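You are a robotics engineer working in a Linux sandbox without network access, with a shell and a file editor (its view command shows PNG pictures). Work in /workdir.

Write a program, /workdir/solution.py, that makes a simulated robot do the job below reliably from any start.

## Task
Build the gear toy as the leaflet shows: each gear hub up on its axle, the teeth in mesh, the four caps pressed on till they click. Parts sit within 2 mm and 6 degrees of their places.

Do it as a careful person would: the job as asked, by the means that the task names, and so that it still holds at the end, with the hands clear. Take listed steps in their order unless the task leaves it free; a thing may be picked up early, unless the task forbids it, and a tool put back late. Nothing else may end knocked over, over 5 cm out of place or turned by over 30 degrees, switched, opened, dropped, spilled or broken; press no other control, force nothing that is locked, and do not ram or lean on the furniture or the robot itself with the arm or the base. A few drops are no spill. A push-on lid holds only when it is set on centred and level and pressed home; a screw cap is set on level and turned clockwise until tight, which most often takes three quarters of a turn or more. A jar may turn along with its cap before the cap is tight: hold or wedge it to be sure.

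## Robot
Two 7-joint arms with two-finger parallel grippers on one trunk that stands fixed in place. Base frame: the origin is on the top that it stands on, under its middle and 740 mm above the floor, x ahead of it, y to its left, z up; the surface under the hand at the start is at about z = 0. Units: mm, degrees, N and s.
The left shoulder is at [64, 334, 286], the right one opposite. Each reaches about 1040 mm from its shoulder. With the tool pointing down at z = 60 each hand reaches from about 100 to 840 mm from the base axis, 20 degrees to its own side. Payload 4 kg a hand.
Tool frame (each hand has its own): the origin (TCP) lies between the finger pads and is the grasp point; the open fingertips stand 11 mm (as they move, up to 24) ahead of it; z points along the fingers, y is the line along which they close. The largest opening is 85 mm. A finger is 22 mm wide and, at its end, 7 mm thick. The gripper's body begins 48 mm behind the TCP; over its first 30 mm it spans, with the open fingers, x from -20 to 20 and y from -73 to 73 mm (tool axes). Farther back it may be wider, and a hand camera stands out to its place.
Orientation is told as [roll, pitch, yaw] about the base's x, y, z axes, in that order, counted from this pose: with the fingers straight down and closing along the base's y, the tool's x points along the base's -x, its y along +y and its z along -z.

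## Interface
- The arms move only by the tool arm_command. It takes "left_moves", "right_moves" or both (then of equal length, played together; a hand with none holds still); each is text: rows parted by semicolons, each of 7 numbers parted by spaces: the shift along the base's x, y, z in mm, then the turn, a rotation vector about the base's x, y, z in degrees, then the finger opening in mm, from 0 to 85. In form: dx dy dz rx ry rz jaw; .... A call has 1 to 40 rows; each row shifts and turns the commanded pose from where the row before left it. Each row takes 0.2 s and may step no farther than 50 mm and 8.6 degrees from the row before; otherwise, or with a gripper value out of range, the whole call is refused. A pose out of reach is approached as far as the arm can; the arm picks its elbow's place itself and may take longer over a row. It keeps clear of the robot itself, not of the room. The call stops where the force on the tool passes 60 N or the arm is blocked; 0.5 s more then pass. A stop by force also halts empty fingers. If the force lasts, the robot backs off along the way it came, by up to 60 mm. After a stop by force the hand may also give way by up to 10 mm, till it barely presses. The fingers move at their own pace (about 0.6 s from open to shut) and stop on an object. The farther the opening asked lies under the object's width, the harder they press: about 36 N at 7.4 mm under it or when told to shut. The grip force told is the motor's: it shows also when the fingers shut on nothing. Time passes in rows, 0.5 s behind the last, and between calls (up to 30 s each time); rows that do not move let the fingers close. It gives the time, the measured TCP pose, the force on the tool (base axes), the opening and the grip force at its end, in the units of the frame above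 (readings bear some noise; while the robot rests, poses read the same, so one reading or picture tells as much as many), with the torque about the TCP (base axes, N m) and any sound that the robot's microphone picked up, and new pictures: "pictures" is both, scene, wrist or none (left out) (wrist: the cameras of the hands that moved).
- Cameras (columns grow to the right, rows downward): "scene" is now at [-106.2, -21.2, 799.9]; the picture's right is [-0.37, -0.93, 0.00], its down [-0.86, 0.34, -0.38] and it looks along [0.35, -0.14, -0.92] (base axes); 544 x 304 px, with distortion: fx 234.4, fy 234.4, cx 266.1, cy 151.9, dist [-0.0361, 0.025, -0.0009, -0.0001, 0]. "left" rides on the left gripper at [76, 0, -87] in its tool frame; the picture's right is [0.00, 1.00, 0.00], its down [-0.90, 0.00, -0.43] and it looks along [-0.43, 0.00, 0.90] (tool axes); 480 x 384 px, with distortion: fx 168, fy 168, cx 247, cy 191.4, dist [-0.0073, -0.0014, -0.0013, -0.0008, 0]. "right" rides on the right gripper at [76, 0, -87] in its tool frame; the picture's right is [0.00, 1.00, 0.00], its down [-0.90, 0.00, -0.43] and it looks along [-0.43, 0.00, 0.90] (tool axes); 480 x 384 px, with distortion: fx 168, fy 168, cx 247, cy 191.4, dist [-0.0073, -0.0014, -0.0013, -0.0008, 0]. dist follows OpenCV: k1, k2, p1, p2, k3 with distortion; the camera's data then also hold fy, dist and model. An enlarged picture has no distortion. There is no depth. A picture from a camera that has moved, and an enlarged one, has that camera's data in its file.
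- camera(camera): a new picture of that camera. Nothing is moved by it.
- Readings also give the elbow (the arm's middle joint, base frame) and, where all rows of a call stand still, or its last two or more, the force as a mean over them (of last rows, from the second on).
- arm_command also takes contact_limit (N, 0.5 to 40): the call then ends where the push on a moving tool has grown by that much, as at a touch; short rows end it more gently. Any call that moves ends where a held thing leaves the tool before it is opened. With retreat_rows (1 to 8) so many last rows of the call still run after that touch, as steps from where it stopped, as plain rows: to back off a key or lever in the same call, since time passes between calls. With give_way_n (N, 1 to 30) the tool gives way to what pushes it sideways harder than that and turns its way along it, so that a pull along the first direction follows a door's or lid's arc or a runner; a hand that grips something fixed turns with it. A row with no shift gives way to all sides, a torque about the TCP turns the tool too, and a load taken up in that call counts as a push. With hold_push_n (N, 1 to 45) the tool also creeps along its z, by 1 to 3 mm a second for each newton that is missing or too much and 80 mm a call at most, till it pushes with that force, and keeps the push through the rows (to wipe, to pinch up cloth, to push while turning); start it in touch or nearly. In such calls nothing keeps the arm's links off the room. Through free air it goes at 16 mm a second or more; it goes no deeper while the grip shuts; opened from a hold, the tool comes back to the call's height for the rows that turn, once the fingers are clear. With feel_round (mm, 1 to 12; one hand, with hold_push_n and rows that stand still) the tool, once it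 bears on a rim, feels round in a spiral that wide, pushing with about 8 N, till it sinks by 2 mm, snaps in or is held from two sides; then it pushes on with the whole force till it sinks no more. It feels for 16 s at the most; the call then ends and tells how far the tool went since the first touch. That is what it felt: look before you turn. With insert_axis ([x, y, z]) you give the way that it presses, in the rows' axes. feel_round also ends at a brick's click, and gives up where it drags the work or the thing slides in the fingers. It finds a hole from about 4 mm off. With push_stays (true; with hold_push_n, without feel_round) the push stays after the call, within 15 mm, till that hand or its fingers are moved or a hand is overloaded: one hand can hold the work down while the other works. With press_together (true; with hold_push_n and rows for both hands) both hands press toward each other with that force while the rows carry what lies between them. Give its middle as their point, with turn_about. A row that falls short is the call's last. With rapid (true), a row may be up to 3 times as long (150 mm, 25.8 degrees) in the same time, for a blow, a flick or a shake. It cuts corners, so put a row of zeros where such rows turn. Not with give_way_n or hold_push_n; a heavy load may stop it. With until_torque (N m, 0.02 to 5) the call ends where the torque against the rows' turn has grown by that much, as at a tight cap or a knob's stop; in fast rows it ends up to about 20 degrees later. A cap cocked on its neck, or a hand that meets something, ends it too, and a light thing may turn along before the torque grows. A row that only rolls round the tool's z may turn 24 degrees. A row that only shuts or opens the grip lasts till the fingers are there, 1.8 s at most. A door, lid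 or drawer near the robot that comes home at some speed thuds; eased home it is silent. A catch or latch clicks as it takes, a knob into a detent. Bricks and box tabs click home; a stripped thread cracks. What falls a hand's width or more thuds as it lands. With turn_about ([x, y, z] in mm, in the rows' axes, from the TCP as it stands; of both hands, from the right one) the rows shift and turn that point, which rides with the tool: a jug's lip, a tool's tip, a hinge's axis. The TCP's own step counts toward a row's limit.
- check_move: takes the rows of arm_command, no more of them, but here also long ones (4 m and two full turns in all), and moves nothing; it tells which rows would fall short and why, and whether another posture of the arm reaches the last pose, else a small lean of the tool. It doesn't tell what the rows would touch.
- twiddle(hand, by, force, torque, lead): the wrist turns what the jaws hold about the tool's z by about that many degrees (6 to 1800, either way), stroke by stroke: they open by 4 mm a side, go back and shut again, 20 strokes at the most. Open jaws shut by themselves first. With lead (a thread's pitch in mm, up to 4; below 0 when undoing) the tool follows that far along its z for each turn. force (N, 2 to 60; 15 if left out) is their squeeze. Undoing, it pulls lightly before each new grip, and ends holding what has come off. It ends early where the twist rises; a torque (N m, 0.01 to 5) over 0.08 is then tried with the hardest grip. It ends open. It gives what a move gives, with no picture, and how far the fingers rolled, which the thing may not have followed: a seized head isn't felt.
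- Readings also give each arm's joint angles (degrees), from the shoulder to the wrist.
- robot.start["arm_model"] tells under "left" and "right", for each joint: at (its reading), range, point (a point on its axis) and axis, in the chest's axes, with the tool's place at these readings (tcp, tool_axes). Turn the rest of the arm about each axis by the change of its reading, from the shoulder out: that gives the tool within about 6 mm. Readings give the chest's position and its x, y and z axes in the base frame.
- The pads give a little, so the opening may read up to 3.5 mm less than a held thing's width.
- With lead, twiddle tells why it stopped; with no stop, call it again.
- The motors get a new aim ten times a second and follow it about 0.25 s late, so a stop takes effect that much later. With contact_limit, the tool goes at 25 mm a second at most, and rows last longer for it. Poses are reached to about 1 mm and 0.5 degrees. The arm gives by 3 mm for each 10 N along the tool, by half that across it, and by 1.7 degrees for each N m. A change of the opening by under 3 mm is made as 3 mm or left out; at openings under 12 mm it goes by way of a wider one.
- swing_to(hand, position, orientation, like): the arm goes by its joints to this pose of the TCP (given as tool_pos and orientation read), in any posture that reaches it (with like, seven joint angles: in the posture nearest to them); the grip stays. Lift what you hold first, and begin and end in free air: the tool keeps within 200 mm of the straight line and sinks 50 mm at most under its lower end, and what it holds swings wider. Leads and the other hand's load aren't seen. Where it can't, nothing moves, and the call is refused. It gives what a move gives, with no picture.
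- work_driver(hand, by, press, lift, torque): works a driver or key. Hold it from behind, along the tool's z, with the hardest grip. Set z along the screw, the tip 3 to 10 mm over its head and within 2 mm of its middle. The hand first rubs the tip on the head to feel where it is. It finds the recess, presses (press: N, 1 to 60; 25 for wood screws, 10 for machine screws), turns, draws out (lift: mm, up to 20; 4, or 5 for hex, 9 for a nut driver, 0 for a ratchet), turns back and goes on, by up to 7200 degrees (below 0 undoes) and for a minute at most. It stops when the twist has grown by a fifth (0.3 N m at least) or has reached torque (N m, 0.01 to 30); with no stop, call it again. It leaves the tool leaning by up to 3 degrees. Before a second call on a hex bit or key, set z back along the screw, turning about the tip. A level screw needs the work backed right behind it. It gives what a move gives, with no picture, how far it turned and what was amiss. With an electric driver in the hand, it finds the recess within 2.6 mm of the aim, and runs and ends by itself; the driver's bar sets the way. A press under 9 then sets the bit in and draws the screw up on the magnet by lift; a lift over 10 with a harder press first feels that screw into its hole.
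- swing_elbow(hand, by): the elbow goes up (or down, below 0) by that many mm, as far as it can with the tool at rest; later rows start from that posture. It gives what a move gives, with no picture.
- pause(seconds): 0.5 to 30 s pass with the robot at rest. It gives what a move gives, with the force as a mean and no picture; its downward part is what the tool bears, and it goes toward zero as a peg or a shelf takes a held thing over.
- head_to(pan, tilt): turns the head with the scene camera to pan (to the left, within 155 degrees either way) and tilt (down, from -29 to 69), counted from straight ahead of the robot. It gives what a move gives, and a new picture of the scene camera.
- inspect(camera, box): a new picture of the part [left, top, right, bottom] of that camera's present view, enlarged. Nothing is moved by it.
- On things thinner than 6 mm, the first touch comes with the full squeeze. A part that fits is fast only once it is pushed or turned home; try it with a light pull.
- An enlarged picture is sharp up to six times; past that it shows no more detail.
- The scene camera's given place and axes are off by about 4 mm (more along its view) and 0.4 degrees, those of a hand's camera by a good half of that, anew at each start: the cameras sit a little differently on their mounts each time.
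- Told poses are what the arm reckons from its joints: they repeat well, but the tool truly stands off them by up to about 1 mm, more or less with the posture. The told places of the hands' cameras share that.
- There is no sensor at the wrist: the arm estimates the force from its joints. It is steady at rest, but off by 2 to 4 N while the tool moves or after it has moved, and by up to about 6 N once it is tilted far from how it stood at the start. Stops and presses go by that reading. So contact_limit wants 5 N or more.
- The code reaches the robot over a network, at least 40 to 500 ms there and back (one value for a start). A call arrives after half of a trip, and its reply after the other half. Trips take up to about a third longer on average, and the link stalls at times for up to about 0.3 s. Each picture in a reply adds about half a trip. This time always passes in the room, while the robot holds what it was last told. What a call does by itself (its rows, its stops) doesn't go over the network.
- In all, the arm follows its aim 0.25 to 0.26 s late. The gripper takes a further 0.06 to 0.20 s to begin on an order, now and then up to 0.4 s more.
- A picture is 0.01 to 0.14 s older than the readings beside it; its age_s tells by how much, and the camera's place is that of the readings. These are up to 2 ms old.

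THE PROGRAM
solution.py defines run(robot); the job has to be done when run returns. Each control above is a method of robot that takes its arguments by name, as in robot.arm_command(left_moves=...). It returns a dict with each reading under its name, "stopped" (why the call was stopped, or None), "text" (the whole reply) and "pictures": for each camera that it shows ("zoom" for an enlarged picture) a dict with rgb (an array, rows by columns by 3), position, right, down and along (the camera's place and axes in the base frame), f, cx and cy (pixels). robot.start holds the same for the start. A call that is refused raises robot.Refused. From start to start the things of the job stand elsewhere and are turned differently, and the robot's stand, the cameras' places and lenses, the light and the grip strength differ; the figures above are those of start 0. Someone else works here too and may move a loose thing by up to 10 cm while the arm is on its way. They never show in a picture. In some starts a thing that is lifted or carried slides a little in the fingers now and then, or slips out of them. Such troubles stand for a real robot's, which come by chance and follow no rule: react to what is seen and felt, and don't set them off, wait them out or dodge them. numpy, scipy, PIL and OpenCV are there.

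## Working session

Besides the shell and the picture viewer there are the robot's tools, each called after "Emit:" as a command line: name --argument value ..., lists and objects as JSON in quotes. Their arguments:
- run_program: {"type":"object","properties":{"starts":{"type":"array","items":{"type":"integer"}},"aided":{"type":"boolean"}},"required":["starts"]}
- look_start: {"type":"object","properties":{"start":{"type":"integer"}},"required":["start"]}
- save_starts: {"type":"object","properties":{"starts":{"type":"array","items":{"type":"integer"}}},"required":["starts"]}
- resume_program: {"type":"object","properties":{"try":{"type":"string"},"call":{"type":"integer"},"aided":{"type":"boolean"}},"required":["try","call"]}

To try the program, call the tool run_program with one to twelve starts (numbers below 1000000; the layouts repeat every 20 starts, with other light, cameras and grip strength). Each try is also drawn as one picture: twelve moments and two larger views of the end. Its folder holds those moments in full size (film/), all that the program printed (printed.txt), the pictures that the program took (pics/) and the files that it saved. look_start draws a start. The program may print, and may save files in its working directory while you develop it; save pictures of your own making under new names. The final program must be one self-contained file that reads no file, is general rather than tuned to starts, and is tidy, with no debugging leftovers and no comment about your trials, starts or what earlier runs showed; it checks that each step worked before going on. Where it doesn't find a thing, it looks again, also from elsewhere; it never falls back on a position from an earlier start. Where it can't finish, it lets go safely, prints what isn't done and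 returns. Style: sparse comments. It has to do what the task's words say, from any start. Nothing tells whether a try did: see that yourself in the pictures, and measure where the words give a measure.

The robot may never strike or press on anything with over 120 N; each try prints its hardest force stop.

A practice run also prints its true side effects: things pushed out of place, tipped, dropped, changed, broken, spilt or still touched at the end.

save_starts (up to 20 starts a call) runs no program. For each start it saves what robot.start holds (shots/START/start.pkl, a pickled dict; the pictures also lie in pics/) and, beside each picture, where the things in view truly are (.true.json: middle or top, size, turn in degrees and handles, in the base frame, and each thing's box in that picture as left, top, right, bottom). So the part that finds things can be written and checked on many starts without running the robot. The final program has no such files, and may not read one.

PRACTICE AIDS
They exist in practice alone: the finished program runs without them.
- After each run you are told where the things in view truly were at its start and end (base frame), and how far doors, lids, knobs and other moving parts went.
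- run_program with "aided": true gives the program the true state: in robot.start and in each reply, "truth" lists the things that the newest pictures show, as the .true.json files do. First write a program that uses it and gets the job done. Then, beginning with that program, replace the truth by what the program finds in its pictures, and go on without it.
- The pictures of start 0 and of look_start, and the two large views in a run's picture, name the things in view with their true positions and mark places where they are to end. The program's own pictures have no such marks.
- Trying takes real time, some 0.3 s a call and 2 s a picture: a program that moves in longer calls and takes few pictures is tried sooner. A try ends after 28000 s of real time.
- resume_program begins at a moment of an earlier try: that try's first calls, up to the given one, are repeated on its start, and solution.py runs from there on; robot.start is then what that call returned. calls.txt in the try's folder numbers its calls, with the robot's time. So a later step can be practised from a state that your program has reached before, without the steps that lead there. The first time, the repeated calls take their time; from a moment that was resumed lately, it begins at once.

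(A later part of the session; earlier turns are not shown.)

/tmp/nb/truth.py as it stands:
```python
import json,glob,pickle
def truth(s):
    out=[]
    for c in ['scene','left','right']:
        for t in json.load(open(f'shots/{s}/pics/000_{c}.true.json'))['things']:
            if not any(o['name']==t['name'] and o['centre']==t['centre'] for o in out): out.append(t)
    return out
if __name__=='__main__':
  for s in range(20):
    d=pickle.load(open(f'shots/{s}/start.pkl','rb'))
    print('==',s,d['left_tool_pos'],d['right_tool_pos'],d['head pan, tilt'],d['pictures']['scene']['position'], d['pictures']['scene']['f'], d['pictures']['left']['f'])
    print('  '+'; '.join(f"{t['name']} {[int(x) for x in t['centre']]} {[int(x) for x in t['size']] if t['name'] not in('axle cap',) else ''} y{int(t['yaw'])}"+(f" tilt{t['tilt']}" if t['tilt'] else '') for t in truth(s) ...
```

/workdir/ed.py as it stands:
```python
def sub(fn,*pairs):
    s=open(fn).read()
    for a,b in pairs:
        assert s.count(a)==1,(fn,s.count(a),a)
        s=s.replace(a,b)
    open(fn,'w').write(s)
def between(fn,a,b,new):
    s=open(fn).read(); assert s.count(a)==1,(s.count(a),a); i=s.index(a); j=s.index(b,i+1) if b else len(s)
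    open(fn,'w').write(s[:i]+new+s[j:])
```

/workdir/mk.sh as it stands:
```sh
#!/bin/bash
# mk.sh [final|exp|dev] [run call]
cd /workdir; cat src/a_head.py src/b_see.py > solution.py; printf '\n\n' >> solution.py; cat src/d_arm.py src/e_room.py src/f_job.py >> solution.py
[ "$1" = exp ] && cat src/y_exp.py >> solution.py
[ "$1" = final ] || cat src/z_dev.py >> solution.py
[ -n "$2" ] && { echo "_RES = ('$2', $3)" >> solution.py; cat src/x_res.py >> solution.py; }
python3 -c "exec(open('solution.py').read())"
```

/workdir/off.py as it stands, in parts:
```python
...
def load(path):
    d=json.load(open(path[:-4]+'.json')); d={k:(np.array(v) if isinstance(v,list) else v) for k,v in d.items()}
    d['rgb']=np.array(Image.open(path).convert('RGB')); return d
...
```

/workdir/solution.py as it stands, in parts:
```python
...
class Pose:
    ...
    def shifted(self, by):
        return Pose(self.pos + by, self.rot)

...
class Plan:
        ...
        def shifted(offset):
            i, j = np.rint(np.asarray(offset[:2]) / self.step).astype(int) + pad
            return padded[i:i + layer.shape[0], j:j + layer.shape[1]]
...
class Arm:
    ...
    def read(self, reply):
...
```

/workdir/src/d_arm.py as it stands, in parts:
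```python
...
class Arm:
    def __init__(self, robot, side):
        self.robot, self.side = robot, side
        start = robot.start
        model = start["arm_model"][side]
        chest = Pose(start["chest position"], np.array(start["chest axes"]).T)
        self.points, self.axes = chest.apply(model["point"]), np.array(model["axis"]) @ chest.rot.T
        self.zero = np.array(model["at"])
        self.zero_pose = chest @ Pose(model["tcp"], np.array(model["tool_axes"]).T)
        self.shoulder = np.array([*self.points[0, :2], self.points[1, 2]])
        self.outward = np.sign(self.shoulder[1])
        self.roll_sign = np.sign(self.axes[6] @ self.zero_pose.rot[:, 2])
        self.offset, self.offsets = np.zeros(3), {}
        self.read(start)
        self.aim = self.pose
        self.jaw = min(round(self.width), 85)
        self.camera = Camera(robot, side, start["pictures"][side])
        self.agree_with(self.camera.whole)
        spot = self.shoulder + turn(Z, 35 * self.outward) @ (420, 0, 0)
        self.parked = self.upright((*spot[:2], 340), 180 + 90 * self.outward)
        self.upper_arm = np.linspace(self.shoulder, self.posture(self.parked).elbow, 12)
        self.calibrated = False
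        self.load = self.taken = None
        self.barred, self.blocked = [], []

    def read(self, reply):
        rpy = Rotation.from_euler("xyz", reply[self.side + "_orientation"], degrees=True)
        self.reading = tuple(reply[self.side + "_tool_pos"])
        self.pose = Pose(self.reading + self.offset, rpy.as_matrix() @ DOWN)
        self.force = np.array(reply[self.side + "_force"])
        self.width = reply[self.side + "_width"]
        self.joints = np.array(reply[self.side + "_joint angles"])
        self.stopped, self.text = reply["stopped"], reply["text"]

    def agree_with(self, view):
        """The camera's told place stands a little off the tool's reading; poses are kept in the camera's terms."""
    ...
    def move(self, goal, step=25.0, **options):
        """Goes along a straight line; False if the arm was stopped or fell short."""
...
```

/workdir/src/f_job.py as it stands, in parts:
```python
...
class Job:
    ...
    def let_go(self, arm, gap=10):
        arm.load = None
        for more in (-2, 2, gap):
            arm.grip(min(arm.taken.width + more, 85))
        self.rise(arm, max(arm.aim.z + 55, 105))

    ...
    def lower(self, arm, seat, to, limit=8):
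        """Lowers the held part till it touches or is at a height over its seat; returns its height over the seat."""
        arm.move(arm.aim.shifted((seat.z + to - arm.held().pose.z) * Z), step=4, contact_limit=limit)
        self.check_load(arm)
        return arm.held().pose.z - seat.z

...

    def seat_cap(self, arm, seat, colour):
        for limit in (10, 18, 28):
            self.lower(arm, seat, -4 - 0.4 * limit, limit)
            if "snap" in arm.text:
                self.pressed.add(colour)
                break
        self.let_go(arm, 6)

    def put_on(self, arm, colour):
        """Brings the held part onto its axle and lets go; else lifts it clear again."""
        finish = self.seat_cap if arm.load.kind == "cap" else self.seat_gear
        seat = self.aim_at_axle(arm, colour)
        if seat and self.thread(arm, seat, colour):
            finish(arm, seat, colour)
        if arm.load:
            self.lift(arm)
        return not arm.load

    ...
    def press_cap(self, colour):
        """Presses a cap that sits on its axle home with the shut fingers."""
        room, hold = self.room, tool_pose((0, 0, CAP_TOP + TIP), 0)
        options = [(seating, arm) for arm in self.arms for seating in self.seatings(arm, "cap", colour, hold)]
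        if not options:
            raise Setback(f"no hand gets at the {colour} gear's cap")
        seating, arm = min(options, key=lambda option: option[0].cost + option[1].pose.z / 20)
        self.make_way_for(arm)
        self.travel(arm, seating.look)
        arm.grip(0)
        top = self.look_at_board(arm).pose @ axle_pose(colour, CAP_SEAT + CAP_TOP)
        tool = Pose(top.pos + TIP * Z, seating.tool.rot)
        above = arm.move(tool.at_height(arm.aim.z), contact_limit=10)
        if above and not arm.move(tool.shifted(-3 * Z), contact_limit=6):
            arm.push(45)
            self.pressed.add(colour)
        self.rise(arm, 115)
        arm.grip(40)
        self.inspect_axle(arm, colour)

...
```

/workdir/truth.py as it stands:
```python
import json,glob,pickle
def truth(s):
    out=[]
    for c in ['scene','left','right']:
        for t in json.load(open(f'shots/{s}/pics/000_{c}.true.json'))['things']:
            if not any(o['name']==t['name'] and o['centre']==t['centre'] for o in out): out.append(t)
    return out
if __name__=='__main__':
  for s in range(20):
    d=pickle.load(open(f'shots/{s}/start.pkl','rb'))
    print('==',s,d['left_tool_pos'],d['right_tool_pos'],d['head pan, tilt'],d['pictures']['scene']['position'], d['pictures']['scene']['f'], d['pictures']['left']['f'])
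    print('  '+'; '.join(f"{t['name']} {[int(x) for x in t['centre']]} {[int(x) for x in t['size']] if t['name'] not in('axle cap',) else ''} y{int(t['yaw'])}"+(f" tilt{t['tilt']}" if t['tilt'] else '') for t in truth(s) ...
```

```bash
cd /workdir && awk '/#219 > fit_part/,/#334 > fit_part/' runs/031_start76/trace.txt | grep -E "lower|snap|press_cap|STOP|arm_command|let_go|inspect_axle  ST" | cut -c1-230 | head -40; python3 - <<'E'
import pickle
rec=pickle.load(open('runs/031_start76/rec.pkl','rb'))
for i in [*range(238,262),*range(326,333)]:
    n,k,r=rec[i]
    if n=='arm_command':
        s='left' if 'left_moves' in k else 'right'
        print(i,{a:b for a,b in k.items() if 'moves' not in a},r[s+'_tool_pos'],r[s+'_force'],r[s+'_width'],bool(r['stopped']))
E
```

```text
   #238 > lower right [271.59 115.07 43.50 y16.9 r[0. 0.]] 3.50 = 3.78 F[-0.6  0.6  1.5] [271.05 115.03 73.32 y95.6 r0.1]
   #240 > lower right [271.59 115.07 43.50 y16.9 r[0. 0.]] -8.00 10
    #241 t373.4 arm_command STOP stopped in row 4 (right hand): contact
   < lower = -3.00 F[-0.1  1.1  3.2] [271.17 116.18 66.54 y95.6 r0.1]
   #241 > lower right [271.59 115.07 43.50 y16.9 r[0. 0.]] -11.20 18 = -3.29 F[-2.2 -3.6 17.9] [271.07 116.28 66.24 y95.6 r0.1]
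   #242 > lower right [271.59 115.07 43.50 y16.9 r[0. 0.]] -15.20 28 = -3.69 F[-6.6 -9.9 42.1] [270.87 117.08 65.84 y95.6 r0.2]
   #243 > let_go right 6
    #244 t378.7 arm_command  heard: snap
  < inspect_axle  STATE 110
 #249 > press_cap red
  < inspect_axle  STATE 110
  < inspect_axle  STATE 110
 #273 > press_cap red
  < inspect_axle  STATE 110
  < inspect_axle  STATE 110
 #298 > press_cap red
  < inspect_axle  STATE 110
  < inspect_axle  STATE 110
 #323 > press_cap red
  #329 t494.1 arm_command STOP stopped in row 3 (right hand): contact
  < inspect_axle  STATE 111
238 {'contact_limit': 10} [269.7, 114.6, 80.8] [0.0, -0.1, 2.1] 16.8 False
239 {'contact_limit': 8} [270.0, 114.7, 73.3] [-0.6, 0.6, 1.5] 16.8 False
241 {'contact_limit': 10} [270.1, 115.8, 66.5] [-0.1, 1.1, 3.2] 16.8 True
242 {'contact_limit': 18} [270.0, 115.9, 66.2] [-2.2, -3.6, 17.9] 16.8 False
243 {'contact_limit': 28} [269.8, 116.7, 65.8] [-6.6, -9.9, 42.1] 16.8 False
244 {} [269.6, 116.5, 66.1] [0.7, -0.8, 0.7] 16.8 False
245 {} [269.6, 116.5, 66.0] [0.9, -0.7, 0.6] 18.8 False
246 {} [269.7, 116.5, 66.0] [0.9, -0.7, 0.5] 22.8 False
247 {} [269.8, 115.6, 101.5] [-0.4, 1.2, 0.7] 22.8 False
248 {} [269.9, 115.2, 120.8] [0.6, 1.6, 0.4] 22.8 False
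250 {} [271.9, 82.1, 109.0] [0.0, 0.3, 1.0] 22.8 False
251 {} [271.9, 82.6, 108.6] [0.5, 0.0, 0.6] 0.0 False
253 {'contact_limit': 10} [270.2, 114.8, 108.3] [0.7, 0.6, 1.3] 0.0 False
254 {'contact_limit': 6} [270.7, 114.7, 83.8] [-0.3, -0.4, 5.2] 0.0 False
255 {} [270.1, 114.6, 114.4] [-0.5, 0.8, 0.7] 0.0 False
256 {} [270.1, 114.7, 114.3] [-0.5, 0.8, 0.8] 40.0 False
260 {} [403.0, -571.4, 340.0] [1.0, 0.6, 1.7] 40.0 False
326 {} [271.4, 82.4, 108.7] [0.3, 0.5, 2.0] 0.0 False
328 {'contact_limit': 10} [270.3, 114.6, 109.1] [0.9, 0.3, 0.4] 0.0 False
329 {'contact_limit': 6} [270.2, 114.5, 83.9] [0.4, 0.3, 2.5] 0.0 True
330 {'hold_push_n': 45} [271.2, 115.6, 83.4] [-3.8, -11.1, 44.8] 0.0 False
331 {} [270.6, 114.2, 92.0] [-0.5, 1.2, 1.3] 0.0 False
332 {} [270.2, 114.5, 114.8] [-0.5, 0.9, 1.0] 0.0 False
```

```bash
cd /workdir && python3 - <<'E'
from ed import *
sub('src/d_arm.py',('''        self.offset, self.offsets = np.zeros(3), {}
''','''        self.offset, self.offsets = np.zeros(3), {}
        self.clicked = False
'''),('''        self.stopped, self.text = reply["stopped"], reply["text"]
''','''        self.stopped, self.text = reply["stopped"], reply["text"]
        self.clicked |= "snap" in self.text
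'''))
between('src/f_job.py','    def seat_cap(','    def put_on','''    def seat_cap(self, arm, seat, colour):
        arm.clicked = False
        for limit in (10, 18, 28):
            if not arm.clicked:
                self.lower(arm, seat, -4 - 0.4 * limit, limit)
        self.let_go(arm, 6)
        if arm.clicked:
            self.pressed.add(colour)

''')
sub('src/f_job.py',('if above and not arm.move(tool.shifted(-3 * Z), contact_limit=6):','if above and not arm.move(tool.shifted(-7 * Z), contact_limit=6):'))
E
./mk.sh dev; grep -n "shifted(-[0-9] \* Z), contact_limit" solution.py
```

```text
1585:            arm.move(tool.shifted(-3 * Z), contact_limit=6)
1605:                arm.move(tool.shifted(-2 * Z), contact_limit=6)
1720:        if above and not arm.move(tool.shifted(-7 * Z), contact_limit=6):
```

Emit:
run_program --starts '[90,91,92,93,94,95,96,97,98,99]'

```text
start 90: the program ran to its end; ended at 472 s after 317 calls; force stops 0; side effects: none; picture: runs/032_start90/film.png
truly, at the start (base frame, mm): gear board middle [287.0, 81.0, 26.0], turned 71.0 degrees; red gear middle [137.0, -150.0, 17.0], turned -104.0 degrees; yellow gear middle [196.0, -266.0, 10.0], turned 118.0 degrees; blue gear middle [235.0, 279.0, 10.0], turned -76.0 degrees; green gear middle [431.0, -33.0, 10.0], turned -89.0 degrees; axle cap middle [462.0, 65.0, 9.0], turned -106.0 degrees; axle cap middle [362.0, 274.0, 9.0], turned 167.0 degrees; axle cap middle [343.0, -184.0, 9.0], turned -44.0 degrees; axle cap middle [354.0, -244.0, 9.0], turned 60.0 degrees; leaflet middle [598.0, 142.0, 133.0], turned -90.0 degrees
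truly, at the end (base frame, mm): gear board middle [286.0, 81.0, 26.0], turned 71.0 degrees; red gear middle [272.0, 22.0, 39.0], turned 71.0 degrees; yellow gear middle [260.0, 73.0, 32.0], turned 130.0 degrees; blue gear middle [299.0, 102.0, 32.0], turned 47.0 degrees; green gear middle [290.0, 153.0, 32.0], turned 175.0 degrees; axle cap middle [272.0, 21.0, 52.0], turned -154.0 degrees; axle cap middle [260.0, 73.0, 52.0], turned 87.0 degrees; axle cap middle [300.0, 101.0, 52.0], turned -4.0 degrees; axle cap middle [290.0, 153.0, 52.0], turned 116.0 degrees; lantern rib middle [410.0, 673.0, 75.0], turned -90.0 degrees; lantern rib middle [365.0, 673.0, 75.0], turned -90.0 degrees; lantern rib middle [320.0, 673.0, 75.0], turned -90.0 degrees; top plate middle [375.0, 535.0, 24.0], turned -86.0 degrees; white base middle [311.0, -825.0, 18.0], turned -92.0 degrees; lantern base middle [335.0, 850.0, 78.0], turned -90.0 degrees; leaflet middle [629.0, 850.0, 133.0], turned -90.0 degrees
The toy is built.
calls 317 time 471.9 cpu 11

start 91: the program ran to its end; ended at 486 s after 337 calls; force stops 0; side effects: none; picture: runs/032_start91/film.png
truly, at the start (base frame, mm): gear board middle [330.0, 26.0, 26.0], turned -95.0 degrees; red gear middle [370.0, -351.0, 17.0], turned 21.0 degrees; yellow gear middle [162.0, 141.0, 10.0], turned -148.0 degrees; blue gear middle [297.0, 348.0, 10.0], turned -41.0 degrees; green gear middle [459.0, -10.0, 10.0], turned -35.0 degrees; axle cap middle [350.0, 271.0, 9.0], turned -100.0 degrees; axle cap middle [433.0, 266.0, 9.0], turned -17.0 degrees; axle cap middle [230.0, 146.0, 9.0], turned 12.0 degrees; axle cap middle [227.0, -122.0, 9.0], turned 93.0 degrees; top plate middle [375.0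, 535.0, 24.0], turned -86.0 degrees; leaflet middle [624.0, 74.0, 133.0], turned -92.0 degrees; lantern rib middle [410.0, 673.0, 75.0], turned -90.0 degrees; lantern rib middle [365.0, 673.0, 75.0], turned -90.0 degrees; lantern rib middle [320.0, 673.0, 75.0], turned -90.0 degrees
truly, at the end (base frame, mm): gear board middle [331.0, 27.0, 26.0], turned -95.0 degrees; red gear middle [330.0, 88.0, 39.0], turned -95.0 degrees; yellow gear middle [355.0, 41.0, 32.0], turned -116.0 degrees; blue gear middle [323.0, 4.0, 32.0], turned -48.0 degrees; green gear middle [346.0, -44.0, 32.0], turned 42.0 degrees; axle cap middle [323.0, 4.0, 52.0], turned -163.0 degrees; axle cap middle [346.0, -44.0, 52.0], turned -59.0 degrees; axle cap middle [330.0, 88.0, 52.0], turned 16.0 degrees; axle cap middle [354.0, 41.0, 52.0], turned 83.0 degrees; lantern rib middle [410.0, 673.0, 75.0], turned -90.0 degrees; lantern rib middle [365.0, 673.0, 75.0], turned -90.0 degrees; lantern rib middle [320.0, 673.0, 75.0], turned -90.0 degrees; top plate middle [375.0, 535.0, 24.0], turned -86.0 degrees; white base middle [311.0, -825.0, 18.0], turned -92.0 degrees; lantern base middle [335.0, 850.0, 78.0], turned -90.0 degrees; leaflet middle [629.0, 850.0, 133.0], turned -90.0 degrees
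The toy is built.
calls 337 time 485.9 cpu 12

start 92: the program ran to its end; ended at 574 s after 345 calls; force stops 0; side effects: none; picture: runs/032_start92/film.png
truly, at the start (base frame, mm): gear board middle [235.0, -50.0, 26.0], turned -90.0 degrees; red gear middle [361.0, -16.0, 17.0], turned -36.0 degrees; yellow gear middle [337.0, -215.0, 10.0], turned -57.0 degrees; blue gear middle [45.0, 135.0, 10.0], turned -67.0 degrees; green gear middle [313.0, 175.0, 10.0], turned -44.0 degrees; axle cap middle [388.0, 92.0, 9.0], turned -12.0 degrees; axle cap middle [173.0, 327.0, 9.0], turned 86.0 degrees; axle cap middle [99.0, -50.0, 9.0], turned 179.0 degrees; axle cap middle [122.0, 18.0, 9.0], turned -37.0 degrees; leaflet middle [529.0, -50.0, 133.0], turned -90.0 degrees; top plate middle [275.0, 435.0, 24.0], turned -86.0 degrees; lantern rib middle [310.0, 573.0, 75.0], turned -90.0 degrees; lantern rib middle [265.0, 573.0, 75.0], turned -90.0 degrees; lantern rib middle [220.0, 573.0, 75.0], turned -90.0 degrees
truly, at the end (base frame, mm): gear board middle [238.0, -149.0, 26.0], turned -92.0 degrees; red gear middle [235.0, -88.0, 39.0], turned -92.0 degrees; yellow gear middle [261.0, -133.0, 32.0], turned 22.0 degrees; blue gear middle [232.0, -172.0, 32.0], turned 54.0 degrees; green gear middle [257.0, -219.0, 32.0], turned -77.0 degrees; axle cap middle [232.0, -172.0, 52.0], turned -48.0 degrees; axle cap middle [256.0, -219.0, 52.0], turned 53.0 degrees; axle cap middle [235.0, -88.0, 52.0], turned 177.0 degrees; axle cap middle [261.0, -134.0, 52.0], turned -25.0 degrees; lantern rib middle [310.0, 573.0, 75.0], turned -90.0 degrees; lantern rib middle [265.0, 573.0, 75.0], turned -90.0 degrees; lantern rib middle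 [220.0, 573.0, 75.0], turned -90.0 degrees; leaflet middle [529.0, 750.0, 133.0], turned -90.0 degrees; top plate middle [275.0, 435.0, 24.0], turned -86.0 degrees; lantern base middle [235.0, 750.0, 78.0], turned -90.0 degrees
The toy is built.
calls 345 time 574.0 cpu 13

start 93: the program ran to its end; ended at 459 s after 293 calls; force stops 0; side effects: none; picture: runs/032_start93/film.png
truly, at the start (base frame, mm): gear board middle [301.0, -17.0, 26.0], turned -85.0 degrees; red gear middle [394.0, -208.0, 17.0], turned -113.0 degrees; yellow gear middle [211.0, -285.0, 10.0], turned 132.0 degrees; blue gear middle [374.0, 289.0, 10.0], turned -161.0 degrees; green gear middle [193.0, 204.0, 10.0], turned -10.0 degrees; axle cap middle [330.0, 209.0, 9.0], turned 60.0 degrees; axle cap middle [444.0, 37.0, 9.0], turned 143.0 degrees; axle cap middle [284.0, -324.0, 9.0], turned 46.0 degrees; leaflet middle [630.0, -35.0, 133.0], turned -91.0 degrees; top plate middle [375.0, 435.0, 24.0], turned -86.0 degrees
truly, at the end (base frame, mm): gear board middle [301.0, -16.0, 26.0], turned -85.0 degrees; red gear middle [290.0, 44.0, 39.0], turned -85.0 degrees; yellow gear middle [322.0, 1.0, 32.0], turned 30.0 degrees; blue gear middle [297.0, -41.0, 32.0], turned -89.0 degrees; green gear middle [327.0, -84.0, 32.0], turned 41.0 degrees; axle cap middle [321.0, 1.0, 52.0], turned 18.0 degrees; axle cap middle [290.0, 44.0, 52.0], turned -166.0 degrees; axle cap middle [327.0, -84.0, 52.0], turned 50.0 degrees; axle cap middle [297.0, -41.0, 52.0], turned -71.0 degrees; lantern rib middle [410.0, 573.0, 75.0], turned -90.0 degrees; lantern rib middle [365.0, 573.0, 75.0], turned -90.0 degrees; lantern rib middle [320.0, 573.0, 75.0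], turned -90.0 degrees; top plate middle [375.0, 435.0, 24.0], turned -86.0 degrees; lantern base middle [335.0, 750.0, 78.0], turned -90.0 degrees; leaflet middle [629.0, 750.0, 133.0], turned -90.0 degrees
The toy is built.
calls 293 time 458.9 cpu 10

start 94: the program ran to its end; ended at 685 s after 428 calls; force stops 0; side effects: none; picture: runs/032_start94/film.png
truly, at the start (base frame, mm): gear board middle [349.0, 15.0, 26.0], turned 1.0 degrees; red gear middle [94.0, -214.0, 17.0], turned 54.0 degrees; yellow gear middle [244.0, -119.0, 10.0], turned 109.0 degrees; blue gear middle [149.0, 58.0, 10.0], turned 27.0 degrees; green gear middle [240.0, 270.0, 10.0], turned 21.0 degrees; axle cap middle [274.0, 187.0, 9.0], turned 146.0 degrees; axle cap middle [364.0, -228.0, 9.0], turned 121.0 degrees; leaflet middle [579.0, 0.0, 133.0], turned -90.0 degrees; lantern rib middle [360.0, 623.0, 75.0], turned -90.0 degrees; top plate middle [325.0, 485.0, 24.0], turned -86.0 degrees; lantern rib middle [315.0, 623.0, 75.0], turned -90.0 degrees; lantern rib middle [270.0, 623.0, 75.0], turned -90.0 degrees; leaflet middle [579.0, 800.0, 133.0], turned -90.0 degrees
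truly, at the end (base frame, mm): gear board middle [348.0, 14.0, 26.0], turned 1.0 degrees; red gear middle [288.0, 7.0, 39.0], turned 1.0 degrees; yellow gear middle [332.0, 35.0, 32.0], turned -107.0 degrees; blue gear middle [372.0, 9.0, 32.0], turned 109.0 degrees; green gear middle [418.0, 36.0, 32.0], turned 108.0 degrees; axle cap middle [288.0, 7.0, 52.0], turned 66.0 degrees; axle cap middle [332.0, 36.0, 52.0], turned -172.0 degrees; lantern rib middle [360.0, 623.0, 75.0], turned -90.0 degrees; lantern rib middle [315.0, 623.0, 75.0], turned -90.0 degrees; lantern rib middle [270.0, 623.0, 75.0], turned -90.0 degrees; top plate middle [325.0, 485.0, 24.0], turned -86.0 degrees; leaflet middle [579.0, 800.0, 133.0], turned -90.0 degrees; lantern base middle [285.0, 800.0, 78.0], turned -90.0 degrees
Setback: the cap part is not in the fingers
Setback: the cap part is not in the fingers
The toy is built.
calls 428 time 685.0 cpu 23

start 95: the program ran to its end; ended at 519 s after 314 calls; force stops 0; side effects: none; picture: runs/032_start95/film.png
truly, at the start (base frame, mm): gear board middle [214.0, 128.0, 26.0], turned -163.0 degrees; red gear middle [258.0, -140.0, 17.0], turned 90.0 degrees; yellow gear middle [202.0, -26.0, 10.0], turned -114.0 degrees; blue gear middle [415.0, 132.0, 10.0], turned 144.0 degrees; green gear middle [373.0, -52.0, 10.0], turned -152.0 degrees; axle cap middle [224.0, 252.0, 9.0], turned 89.0 degrees; axle cap middle [423.0, 264.0, 9.0], turned 54.0 degrees; axle cap middle [431.0, 18.0, 9.0], turned -75.0 degrees; leaflet middle [579.0, -50.0, 133.0], turned -90.0 degrees; top plate middle [325.0, 435.0, 24.0], turned -86.0 degrees; lantern rib middle [360.0, 573.0, 75.0], turned -90.0 degrees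; lantern rib middle [315.0, 573.0, 75.0], turned -90.0 degrees; lantern rib middle [270.0, 573.0, 75.0], turned -90.0 degrees
truly, at the end (base frame, mm): gear board middle [214.0, 128.0, 26.0], turned -163.0 degrees; red gear middle [270.0, 152.0, 39.0], turned -163.0 degrees; yellow gear middle [235.0, 112.0, 32.0], turned 6.0 degrees; blue gear middle [189.0, 127.0, 32.0], turned 98.0 degrees; green gear middle [153.0, 88.0, 32.0], turned -148.0 degrees; axle cap middle [270.0, 152.0, 52.0], turned 32.0 degrees; axle cap middle [189.0, 127.0, 52.0], turned 72.0 degrees; axle cap middle [235.0, 112.0, 52.0], turned -85.0 degrees; axle cap middle [153.0, 88.0, 52.0], turned 55.0 degrees; lantern rib middle [360.0, 573.0, 75.0], turned -90.0 degrees; lantern rib middle [315.0, 573.0, 75.0], turned -90.0 degrees; lantern rib middle [270.0, 573.0, 75.0], turned -90.0 degrees; leaflet middle [579.0, 750.0, 133.0], turned -90.0 degrees; top plate middle [325.0, 435.0, 24.0], turned -86.0 degrees; lantern base middle [285.0, 750.0, 78.0], turned -90.0 degrees
The toy is built.
calls 314 time 518.7 cpu 11

start 96: the program ran to its end; ended at 545 s after 382 calls; force stops 0; side effects: none; picture: runs/032_start96/film.png
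truly, at the start (base frame, mm): gear board middle [278.0, 54.0, 26.0], turned -88.0 degrees; red gear middle [148.0, -17.0, 17.0], turned -101.0 degrees; yellow gear middle [84.0, 104.0, 10.0], turned 108.0 degrees; blue gear middle [93.0, 219.0, 10.0], turned 137.0 degrees; green gear middle [259.0, 341.0, 10.0], turned 133.0 degrees; axle cap middle [284.0, 247.0, 9.0], turned 31.0 degrees; axle cap middle [389.0, 24.0, 9.0], turned 132.0 degrees; axle cap middle [143.0, 128.0, 9.0], turned 1.0 degrees; axle cap middle [233.0, -197.0, 9.0], turned 94.0 degrees; leaflet middle [529.0, 50.0, 133.0], turned -90.0 degrees; top plate middle [275.0, 535.0, 24.0], turned -86.0 degrees; lantern rib middle [310.0, 673.0, 75.0], turned -90.0 degrees; lantern rib middle [265.0, 673.0, 75.0], turned -90.0 degrees; lantern rib middle [220.0, 673.0, 75.0], turned -90.0 degrees; leaflet middle [529.0, 850.0, 133.0], turned -90.0 degrees
truly, at the end (base frame, mm): gear board middle [278.0, 55.0, 26.0], turned -87.0 degrees; red gear middle [269.0, 115.0, 39.0], turned -88.0 degrees; yellow gear middle [299.0, 71.0, 32.0], turned -1.0 degrees; blue gear middle [273.0, 31.0, 32.0], turned 134.0 degrees; green gear middle [302.0, -14.0, 32.0], turned 178.0 degrees; axle cap middle [273.0, 31.0, 52.0], turned 26.0 degrees; axle cap middle [299.0, 71.0, 52.0], turned -156.0 degrees; axle cap middle [269.0, 115.0, 52.0], turned 20.0 degrees; axle cap middle [302.0, -14.0, 52.0], turned 107.0 degrees; lantern rib middle [310.0, 673.0, 75.0], turned -90.0 degrees; lantern rib middle [265.0, 673.0, 75.0], turned -90.0 degrees; top plate middle [275.0, 535.0, 24.0], turned -86.0 degrees; leaflet middle [529.0, 850.0, 133.0], turned -90.0 degrees
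The toy is built.
calls 382 time 544.8 cpu 20

start 97: the program ran to its end; ended at 476 s after 304 calls; force stops 0; side effects: none; picture: runs/032_start97/film.png
truly, at the start (base frame, mm): gear board middle [284.0, 24.0, 26.0], turned 179.0 degrees; red gear middle [380.0, -117.0, 17.0], turned 21.0 degrees; yellow gear middle [224.0, -115.0, 10.0], turned -97.0 degrees; blue gear middle [463.0, 26.0, 10.0], turned -133.0 degrees; green gear middle [396.0, 183.0, 10.0], turned -75.0 degrees; axle cap middle [284.0, 131.0, 9.0], turned -127.0 degrees; axle cap middle [315.0, 289.0, 9.0], turned -56.0 degrees; axle cap middle [354.0, -221.0, 9.0], turned -32.0 degrees; axle cap middle [455.0, -277.0, 9.0], turned -29.0 degrees; leaflet middle [626.0, -32.0, 133.0], turned -90.0 degrees; top plate middle [375.0, 435.0, 24.0], turned -86.0 degrees; lantern rib middle [410.0, 573.0, 75.0], turned -90.0 degrees; lantern rib middle [365.0, 573.0, 75.0], turned -90.0 degrees; lantern rib middle [320.0, 573.0, 75.0], turned -90.0 degrees
truly, at the end (base frame, mm): gear board middle [283.0, 23.0, 26.0], turned 179.0 degrees; red gear middle [344.0, 28.0, 39.0], turned 180.0 degrees; yellow gear middle [299.0, 1.0, 32.0], turned 12.0 degrees; blue gear middle [259.0, 29.0, 32.0], turned -144.0 degrees; green gear middle [213.0, 3.0, 32.0], turned -37.0 degrees; axle cap middle [344.0, 28.0, 52.0], turned -77.0 degrees; axle cap middle [259.0, 29.0, 52.0], turned -33.0 degrees; axle cap middle [298.0, 0.0, 52.0], turned 20.0 degrees; axle cap middle [213.0, 3.0, 52.0], turned 30.0 degrees; lantern rib middle [410.0, 573.0, 75.0], turned -90.0 degrees; lantern rib middle [365.0, 573.0, 75.0], turned -90.0 degrees; lantern rib middle [320.0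, 573.0, 75.0], turned -90.0 degrees; top plate middle [375.0, 435.0, 24.0], turned -86.0 degrees; lantern base middle [335.0, 750.0, 78.0], turned -90.0 degrees; leaflet middle [629.0, 750.0, 133.0], turned -90.0 degrees; lantern rib middle [410.0, 927.0, 75.0], turned 90.0 degrees
The toy is built.
calls 304 time 475.6 cpu 10

start 98: the program ran to its end; ended at 466 s after 314 calls; force stops 0; side effects: none; picture: runs/032_start98/film.png
truly, at the start (base frame, mm): gear board middle [128.0, 0.0, 26.0], turned 92.0 degrees; red gear middle [347.0, -132.0, 17.0], turned 28.0 degrees; yellow gear middle [303.0, 35.0, 10.0], turned 177.0 degrees; blue gear middle [299.0, 136.0, 10.0], turned -39.0 degrees; green gear middle [106.0, 204.0, 10.0], turned 14.0 degrees; axle cap middle [405.0, 3.0, 9.0], turned 24.0 degrees; axle cap middle [171.0, 178.0, 9.0], turned -52.0 degrees; axle cap middle [115.0, -210.0, 9.0], turned 118.0 degrees; axle cap middle [287.0, -241.0, 9.0], turned 128.0 degrees; leaflet middle [529.0, 50.0, 133.0], turned -90.0 degrees; top plate middle [275.0, 535.0, 24.0], turned -86.0 degrees; lantern rib middle [310.0, 673.0, 75.0], turned -90.0 degrees; lantern rib middle [265.0, 673.0, 75.0], turned -90.0 degrees; lantern rib middle [220.0, 673.0, 75.0], turned -90.0 degrees
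truly, at the end (base frame, mm): gear board middle [157.0, -64.0, 26.0], turned 94.0 degrees; red gear middle [168.0, -124.0, 39.0], turned 94.0 degrees; yellow gear middle [136.0, -81.0, 32.0], turned -179.0 degrees; blue gear middle [161.0, -40.0, 32.0], turned -100.0 degrees; green gear middle [131.0, 4.0, 32.0], turned 155.0 degrees; axle cap middle [131.0, 4.0, 52.0], turned -78.0 degrees; axle cap middle [161.0, -40.0, 52.0], turned -61.0 degrees; axle cap middle [167.0, -124.0, 52.0], turned 88.0 degrees; axle cap middle [136.0, -81.0, 52.0], turned 139.0 degrees; lantern rib middle [310.0, 673.0, 75.0], turned -90.0 degrees; lantern rib middle [265.0, 673.0, 75.0], turned -90.0 degrees; top plate middle [275.0, 535.0, 24.0], turned -86.0 degrees; leaflet middle [529.0, 850.0, 133.0], turned -90.0 degrees
Setback: the views of the board disagree
The toy is built.
calls 314 time 465.5 cpu 11

start 99: the program ran to its end; ended at 622 s after 401 calls; force stops 0; side effects: none; picture: runs/032_start99/film.png
truly, at the start (base frame, mm): gear board middle [407.0, 162.0, 26.0], turned 87.0 degrees; red gear middle [467.0, -54.0, 17.0], turned -141.0 degrees; yellow gear middle [112.0, -61.0, 10.0], turned -82.0 degrees; blue gear middle [194.0, 304.0, 10.0], turned -136.0 degrees; green gear middle [468.0, 397.0, 10.0], turned 41.0 degrees; axle cap middle [361.0, 429.0, 9.0], turned 16.0 degrees; axle cap middle [265.0, 190.0, 9.0], turned 71.0 degrees; axle cap middle [190.0, -151.0, 9.0], turned 67.0 degrees; axle cap middle [344.0, 14.0, 9.0], turned -156.0 degrees; lantern rib middle [410.0, 723.0, 75.0], turned -90.0 degrees; top plate middle [375.0, 585.0, 24.0], turned -86.0 degrees; lantern rib middle [365.0, 723.0, 75.0], turned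 -90.0 degrees; leaflet middle [629.0, 100.0, 133.0], turned -90.0 degrees; lantern rib middle [320.0, 723.0, 75.0], turned -90.0 degrees; leaflet middle [629.0, 900.0, 133.0], turned -90.0 degrees
truly, at the end (base frame, mm): gear board middle [406.0, 162.0, 26.0], turned 87.0 degrees; red gear middle [409.0, 101.0, 39.0], turned 87.0 degrees; yellow gear middle [383.0, 147.0, 32.0], turned -78.0 degrees; blue gear middle [414.0, 185.0, 32.0], turned -49.0 degrees; green gear middle [390.0, 233.0, 32.0], turned -36.0 degrees; axle cap middle [413.0, 186.0, 52.0], turned 16.0 degrees; axle cap middle [383.0, 147.0, 52.0], turned -146.0 degrees; axle cap middle [409.0, 101.0, 52.0], turned 155.0 degrees; lantern rib middle [410.0, 723.0, 75.0], turned -90.0 degrees; lantern rib middle [365.0, 723.0, 75.0], turned -90.0 degrees; lantern rib middle [320.0, 723.0, 75.0], turned -90.0 degrees; top plate middle [375.0, 585.0, 24.0], turned -86.0 degrees; white base middle [311.0, -775.0, 18.0], turned -92.0 degrees; white base middle [219.0, -775.0, 18.0], turned -88.0 degrees
Setback: the green part is not in the fingers
The toy is built.
calls 401 time 622.4 cpu 15
```

```bash
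cd /workdir; python3 audit.py runs/032*; python3 moved.py runs/032*; python3 summ.py runs/032_start9[469] | grep -E "==|SLIP|DOWN|!|PRESS" | cut -c1-330; for s in 92 98; do grep -E "look_at_board|scene_board|STOP|^ *!" runs/032_start$s/trace.txt | cut -c1-120 | head -9; done
```

```text
032_start90 318 
032_start91 338 
032_start92 346 
032_start93 294 OFF cap(160.47,-137.83) 223
032_start94 429 FORCE #223a:44N@z83 #251a:42N@z66 | > press_cap×1 | left the tool×2
032_start95 315 
032_start96 383 
032_start97 305 FORCE #208a:45N@z83 | > press_cap×1
032_start98 315 REFUSED×1 | found no way×2
032_start99 402 left the tool×1
checked 10
== runs/032_start94
 #41 red: id0.96 c DOWN L(0.94 1.71 0.30 33.59) id0.97 c L(0.95 -0.79 0.34 32.23) 25.0 L(0.96 z46.8 y1) -0.1 => z22.7 y1 1.00
 #188 cap: id1.00 c R(1.00 -0.18 -0.13 26.08) 2.8 -3.2 -3.2 -3.2 => z23.0 y1 1.00 cap 45.20 1.00 PRESS SNAP => z23.0 y1 1.00 cap 44.18 0.98
 #288 cap: id1.00 c DOWN L(0.97 5.87 0.35 28.33) SLIP ! the cap part is not in the fingers => z22.7 y-5 1.00 cap 49.26 0.23 S
 #322 cap: id(1.00 z9.64 [ 26.02 -86.27]) id(1.00 z9.30 [-70.03 -64.59]) c DOWN SLIP ! the cap part is not in the fingers => z22.8 y-5 1.00 cap 49.62 0.20 S
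 #363 cap: id(1.00 z8.27 [86.69  8.95]) id(1.00 z8.44 [74.99 48.29]) c DOWN L(1.00 -7.21 0.35 22.57) id1.00 c R(0.97 0.14 -0.19 25.73) 2.5 SNAP -1.6 => z23.1 y-5 0.95 cap 44.13 1.00
== runs/032_start96
 #42 red: id1.00 c id1.00 id1.00 id0.90 c DOWN R(1.00 2.16 0.34 32.50) id1.00 c R(0.99 0.17 0.33 31.99) 25.2 R(1.00 z47.3 y-88) 0.3 => z22.2 y-88 1.00
 #118 yel: id1.00 c DOWN L(1.00 2.04 0.24 33.02) id1.00 c L(1.00 -0.82 0.24 32.16) 24.9 L(1.00 z47.0 y-113) 0.2 => z23.2 y-85 1.00
 #176 blu: id1.00 c DOWN R(0.99 2.21 0.33 33.01) id1.00 c R(0.99 -0.00 0.33 31.75) 24.9 R(0.99 z46.9 y-24) 0.3 => z22.5 y-94 1.00
== runs/032_start99
 #147 gre: id1.00 c SLIP ! the green part is not in the fingers => z22.2 y102 0.07 S
 #245 cap: id1.00 c R(0.29 -0.58 -0.00 26.61) R(0.30 -0.58 -0.00 26.61) DOWN R(0.19 -0.58 -0.00 26.61) id1.00 c R(1.00 -0.01 0.54 26.41) 3.9 -3.6 SNAP -3.9 => z23.2 y88 0.94 cap 44.11 0.95
 #303 cap: id0.98 c id0.98 id1.00 c DOWN L(0.92 4.02 -0.27 28.16) id1.00 c L(1.00 0.25 -0.21 26.03) 3.3 SNAP -1.2 => z23.0 y84 0.98 cap 43.83 0.98
  #9 > scene_board = [229.15 -50.95 2.21 y-90.3 r[-0.01 -0.03]]
   #13 > look_at_board left (15,15,8,0.60,0.60,6) = Fit([236.14 -149.34 -2.87 y-92.0 r[0.18 0.2 ]] 1.00 n124)
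   #18 > look_at_board left (15,15,8,0.60,0.60,6) = Fit([237.23 -147.25 -2.82 y-92.0 r[-0.04 -0.1 ]] 0.98 n296)
   #21 > look_at_board left (15,15,8,0.60,0.60,6) = Fit([239.17 -148.30 -2.36 y-91.9 r[-0.38 -0.13]] 0.99 n260)
   #28 > look_at_board right (15,15,8,0.60,0.60,6) = Fit([239.00 -148.72 4.45 y-91.9 r[0.15 0.21]] 1.00 n289)
   #31 > look_at_board right (15,15,8,0.60,0.60,6) = Fit([237.69 -145.27 4.58 y-91.9 r[-0.1   0.25]] 1.00 n291)
   #34 > look_at_board right (15,15,8,0.60,0.60,6) = Fit([234.30 -145.98 4.40 y-91.9 r[-0.06 -0.36]] 1.00 n286)
  #38 > scene_board = [231.44 -148.81 2.29 y-92.2 r[-0.04 -0.04]]
   #61 > look_at_board left = Fit([237.55 -148.51 0.13 y-92.0 r[-0.02 -0.05]] 0.90 n193)
  #9 > scene_board = [134.31 -4.10 0.84 y92.0 r[-0.02 -0.02]]
   #13 > look_at_board left (15,15,8,0.60,0.60,6) = Fit([131.30 -1.37 4.25 y92.6 r[-0.03  0.49]] 1.00 n293)
   #16 > look_at_board left (15,15,8,0.60,0.60,6) = Fit([156.62 -65.87 4.54 y94.6 r[0.17 0.19]] 0.99 n297)
   #21 > look_at_board left (15,15,8,0.60,0.60,6) = Fit([156.37 -61.82 4.53 y94.6 r[-0.2  -0.35]] 0.97 n300)
   ! the views of the board disagree
  ! the views of the board disagree
  #27 > scene_board = [162.26 -68.08 1.10 y94.0 r[-0.03 -0.03]]
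   #30 > look_at_board left (15,15,8,0.60,0.60,6) = Fit([157.89 -66.51 4.48 y94.7 r[0.17 0.27]] 0.98 n256)
   #33 > look_at_board left (15,15,8,0.60,0.60,6) = Fit([155.04 -64.63 4.74 y94.6 r[ 0.14 -0.03]] 1.00 n298)
```

```bash
cd /workdir && ./mk.sh final && wc solution.py && python3 -c "import ast;ast.parse(open('solution.py').read())" && grep -n "open(\|pickle\|truth\|imwrite\|import " solution.py && ls src
```

```text
 1812  9912 84914 solution.py
2:from collections import Counter, namedtuple
3:from contextlib import suppress
4:from functools import cache
5:from itertools import permutations, product
7:import cv2
8:import numpy as np
9:from scipy import ndimage as ndi
10:from scipy.optimize import least_squares
11:from scipy.spatial.distance import cdist
12:from scipy.spatial.transform import Rotation
a_head.py
b_see.py
d_arm.py
e_room.py
f_job.py
x_res.py
y_drop.py
y_exp.py
z_dev.py
```

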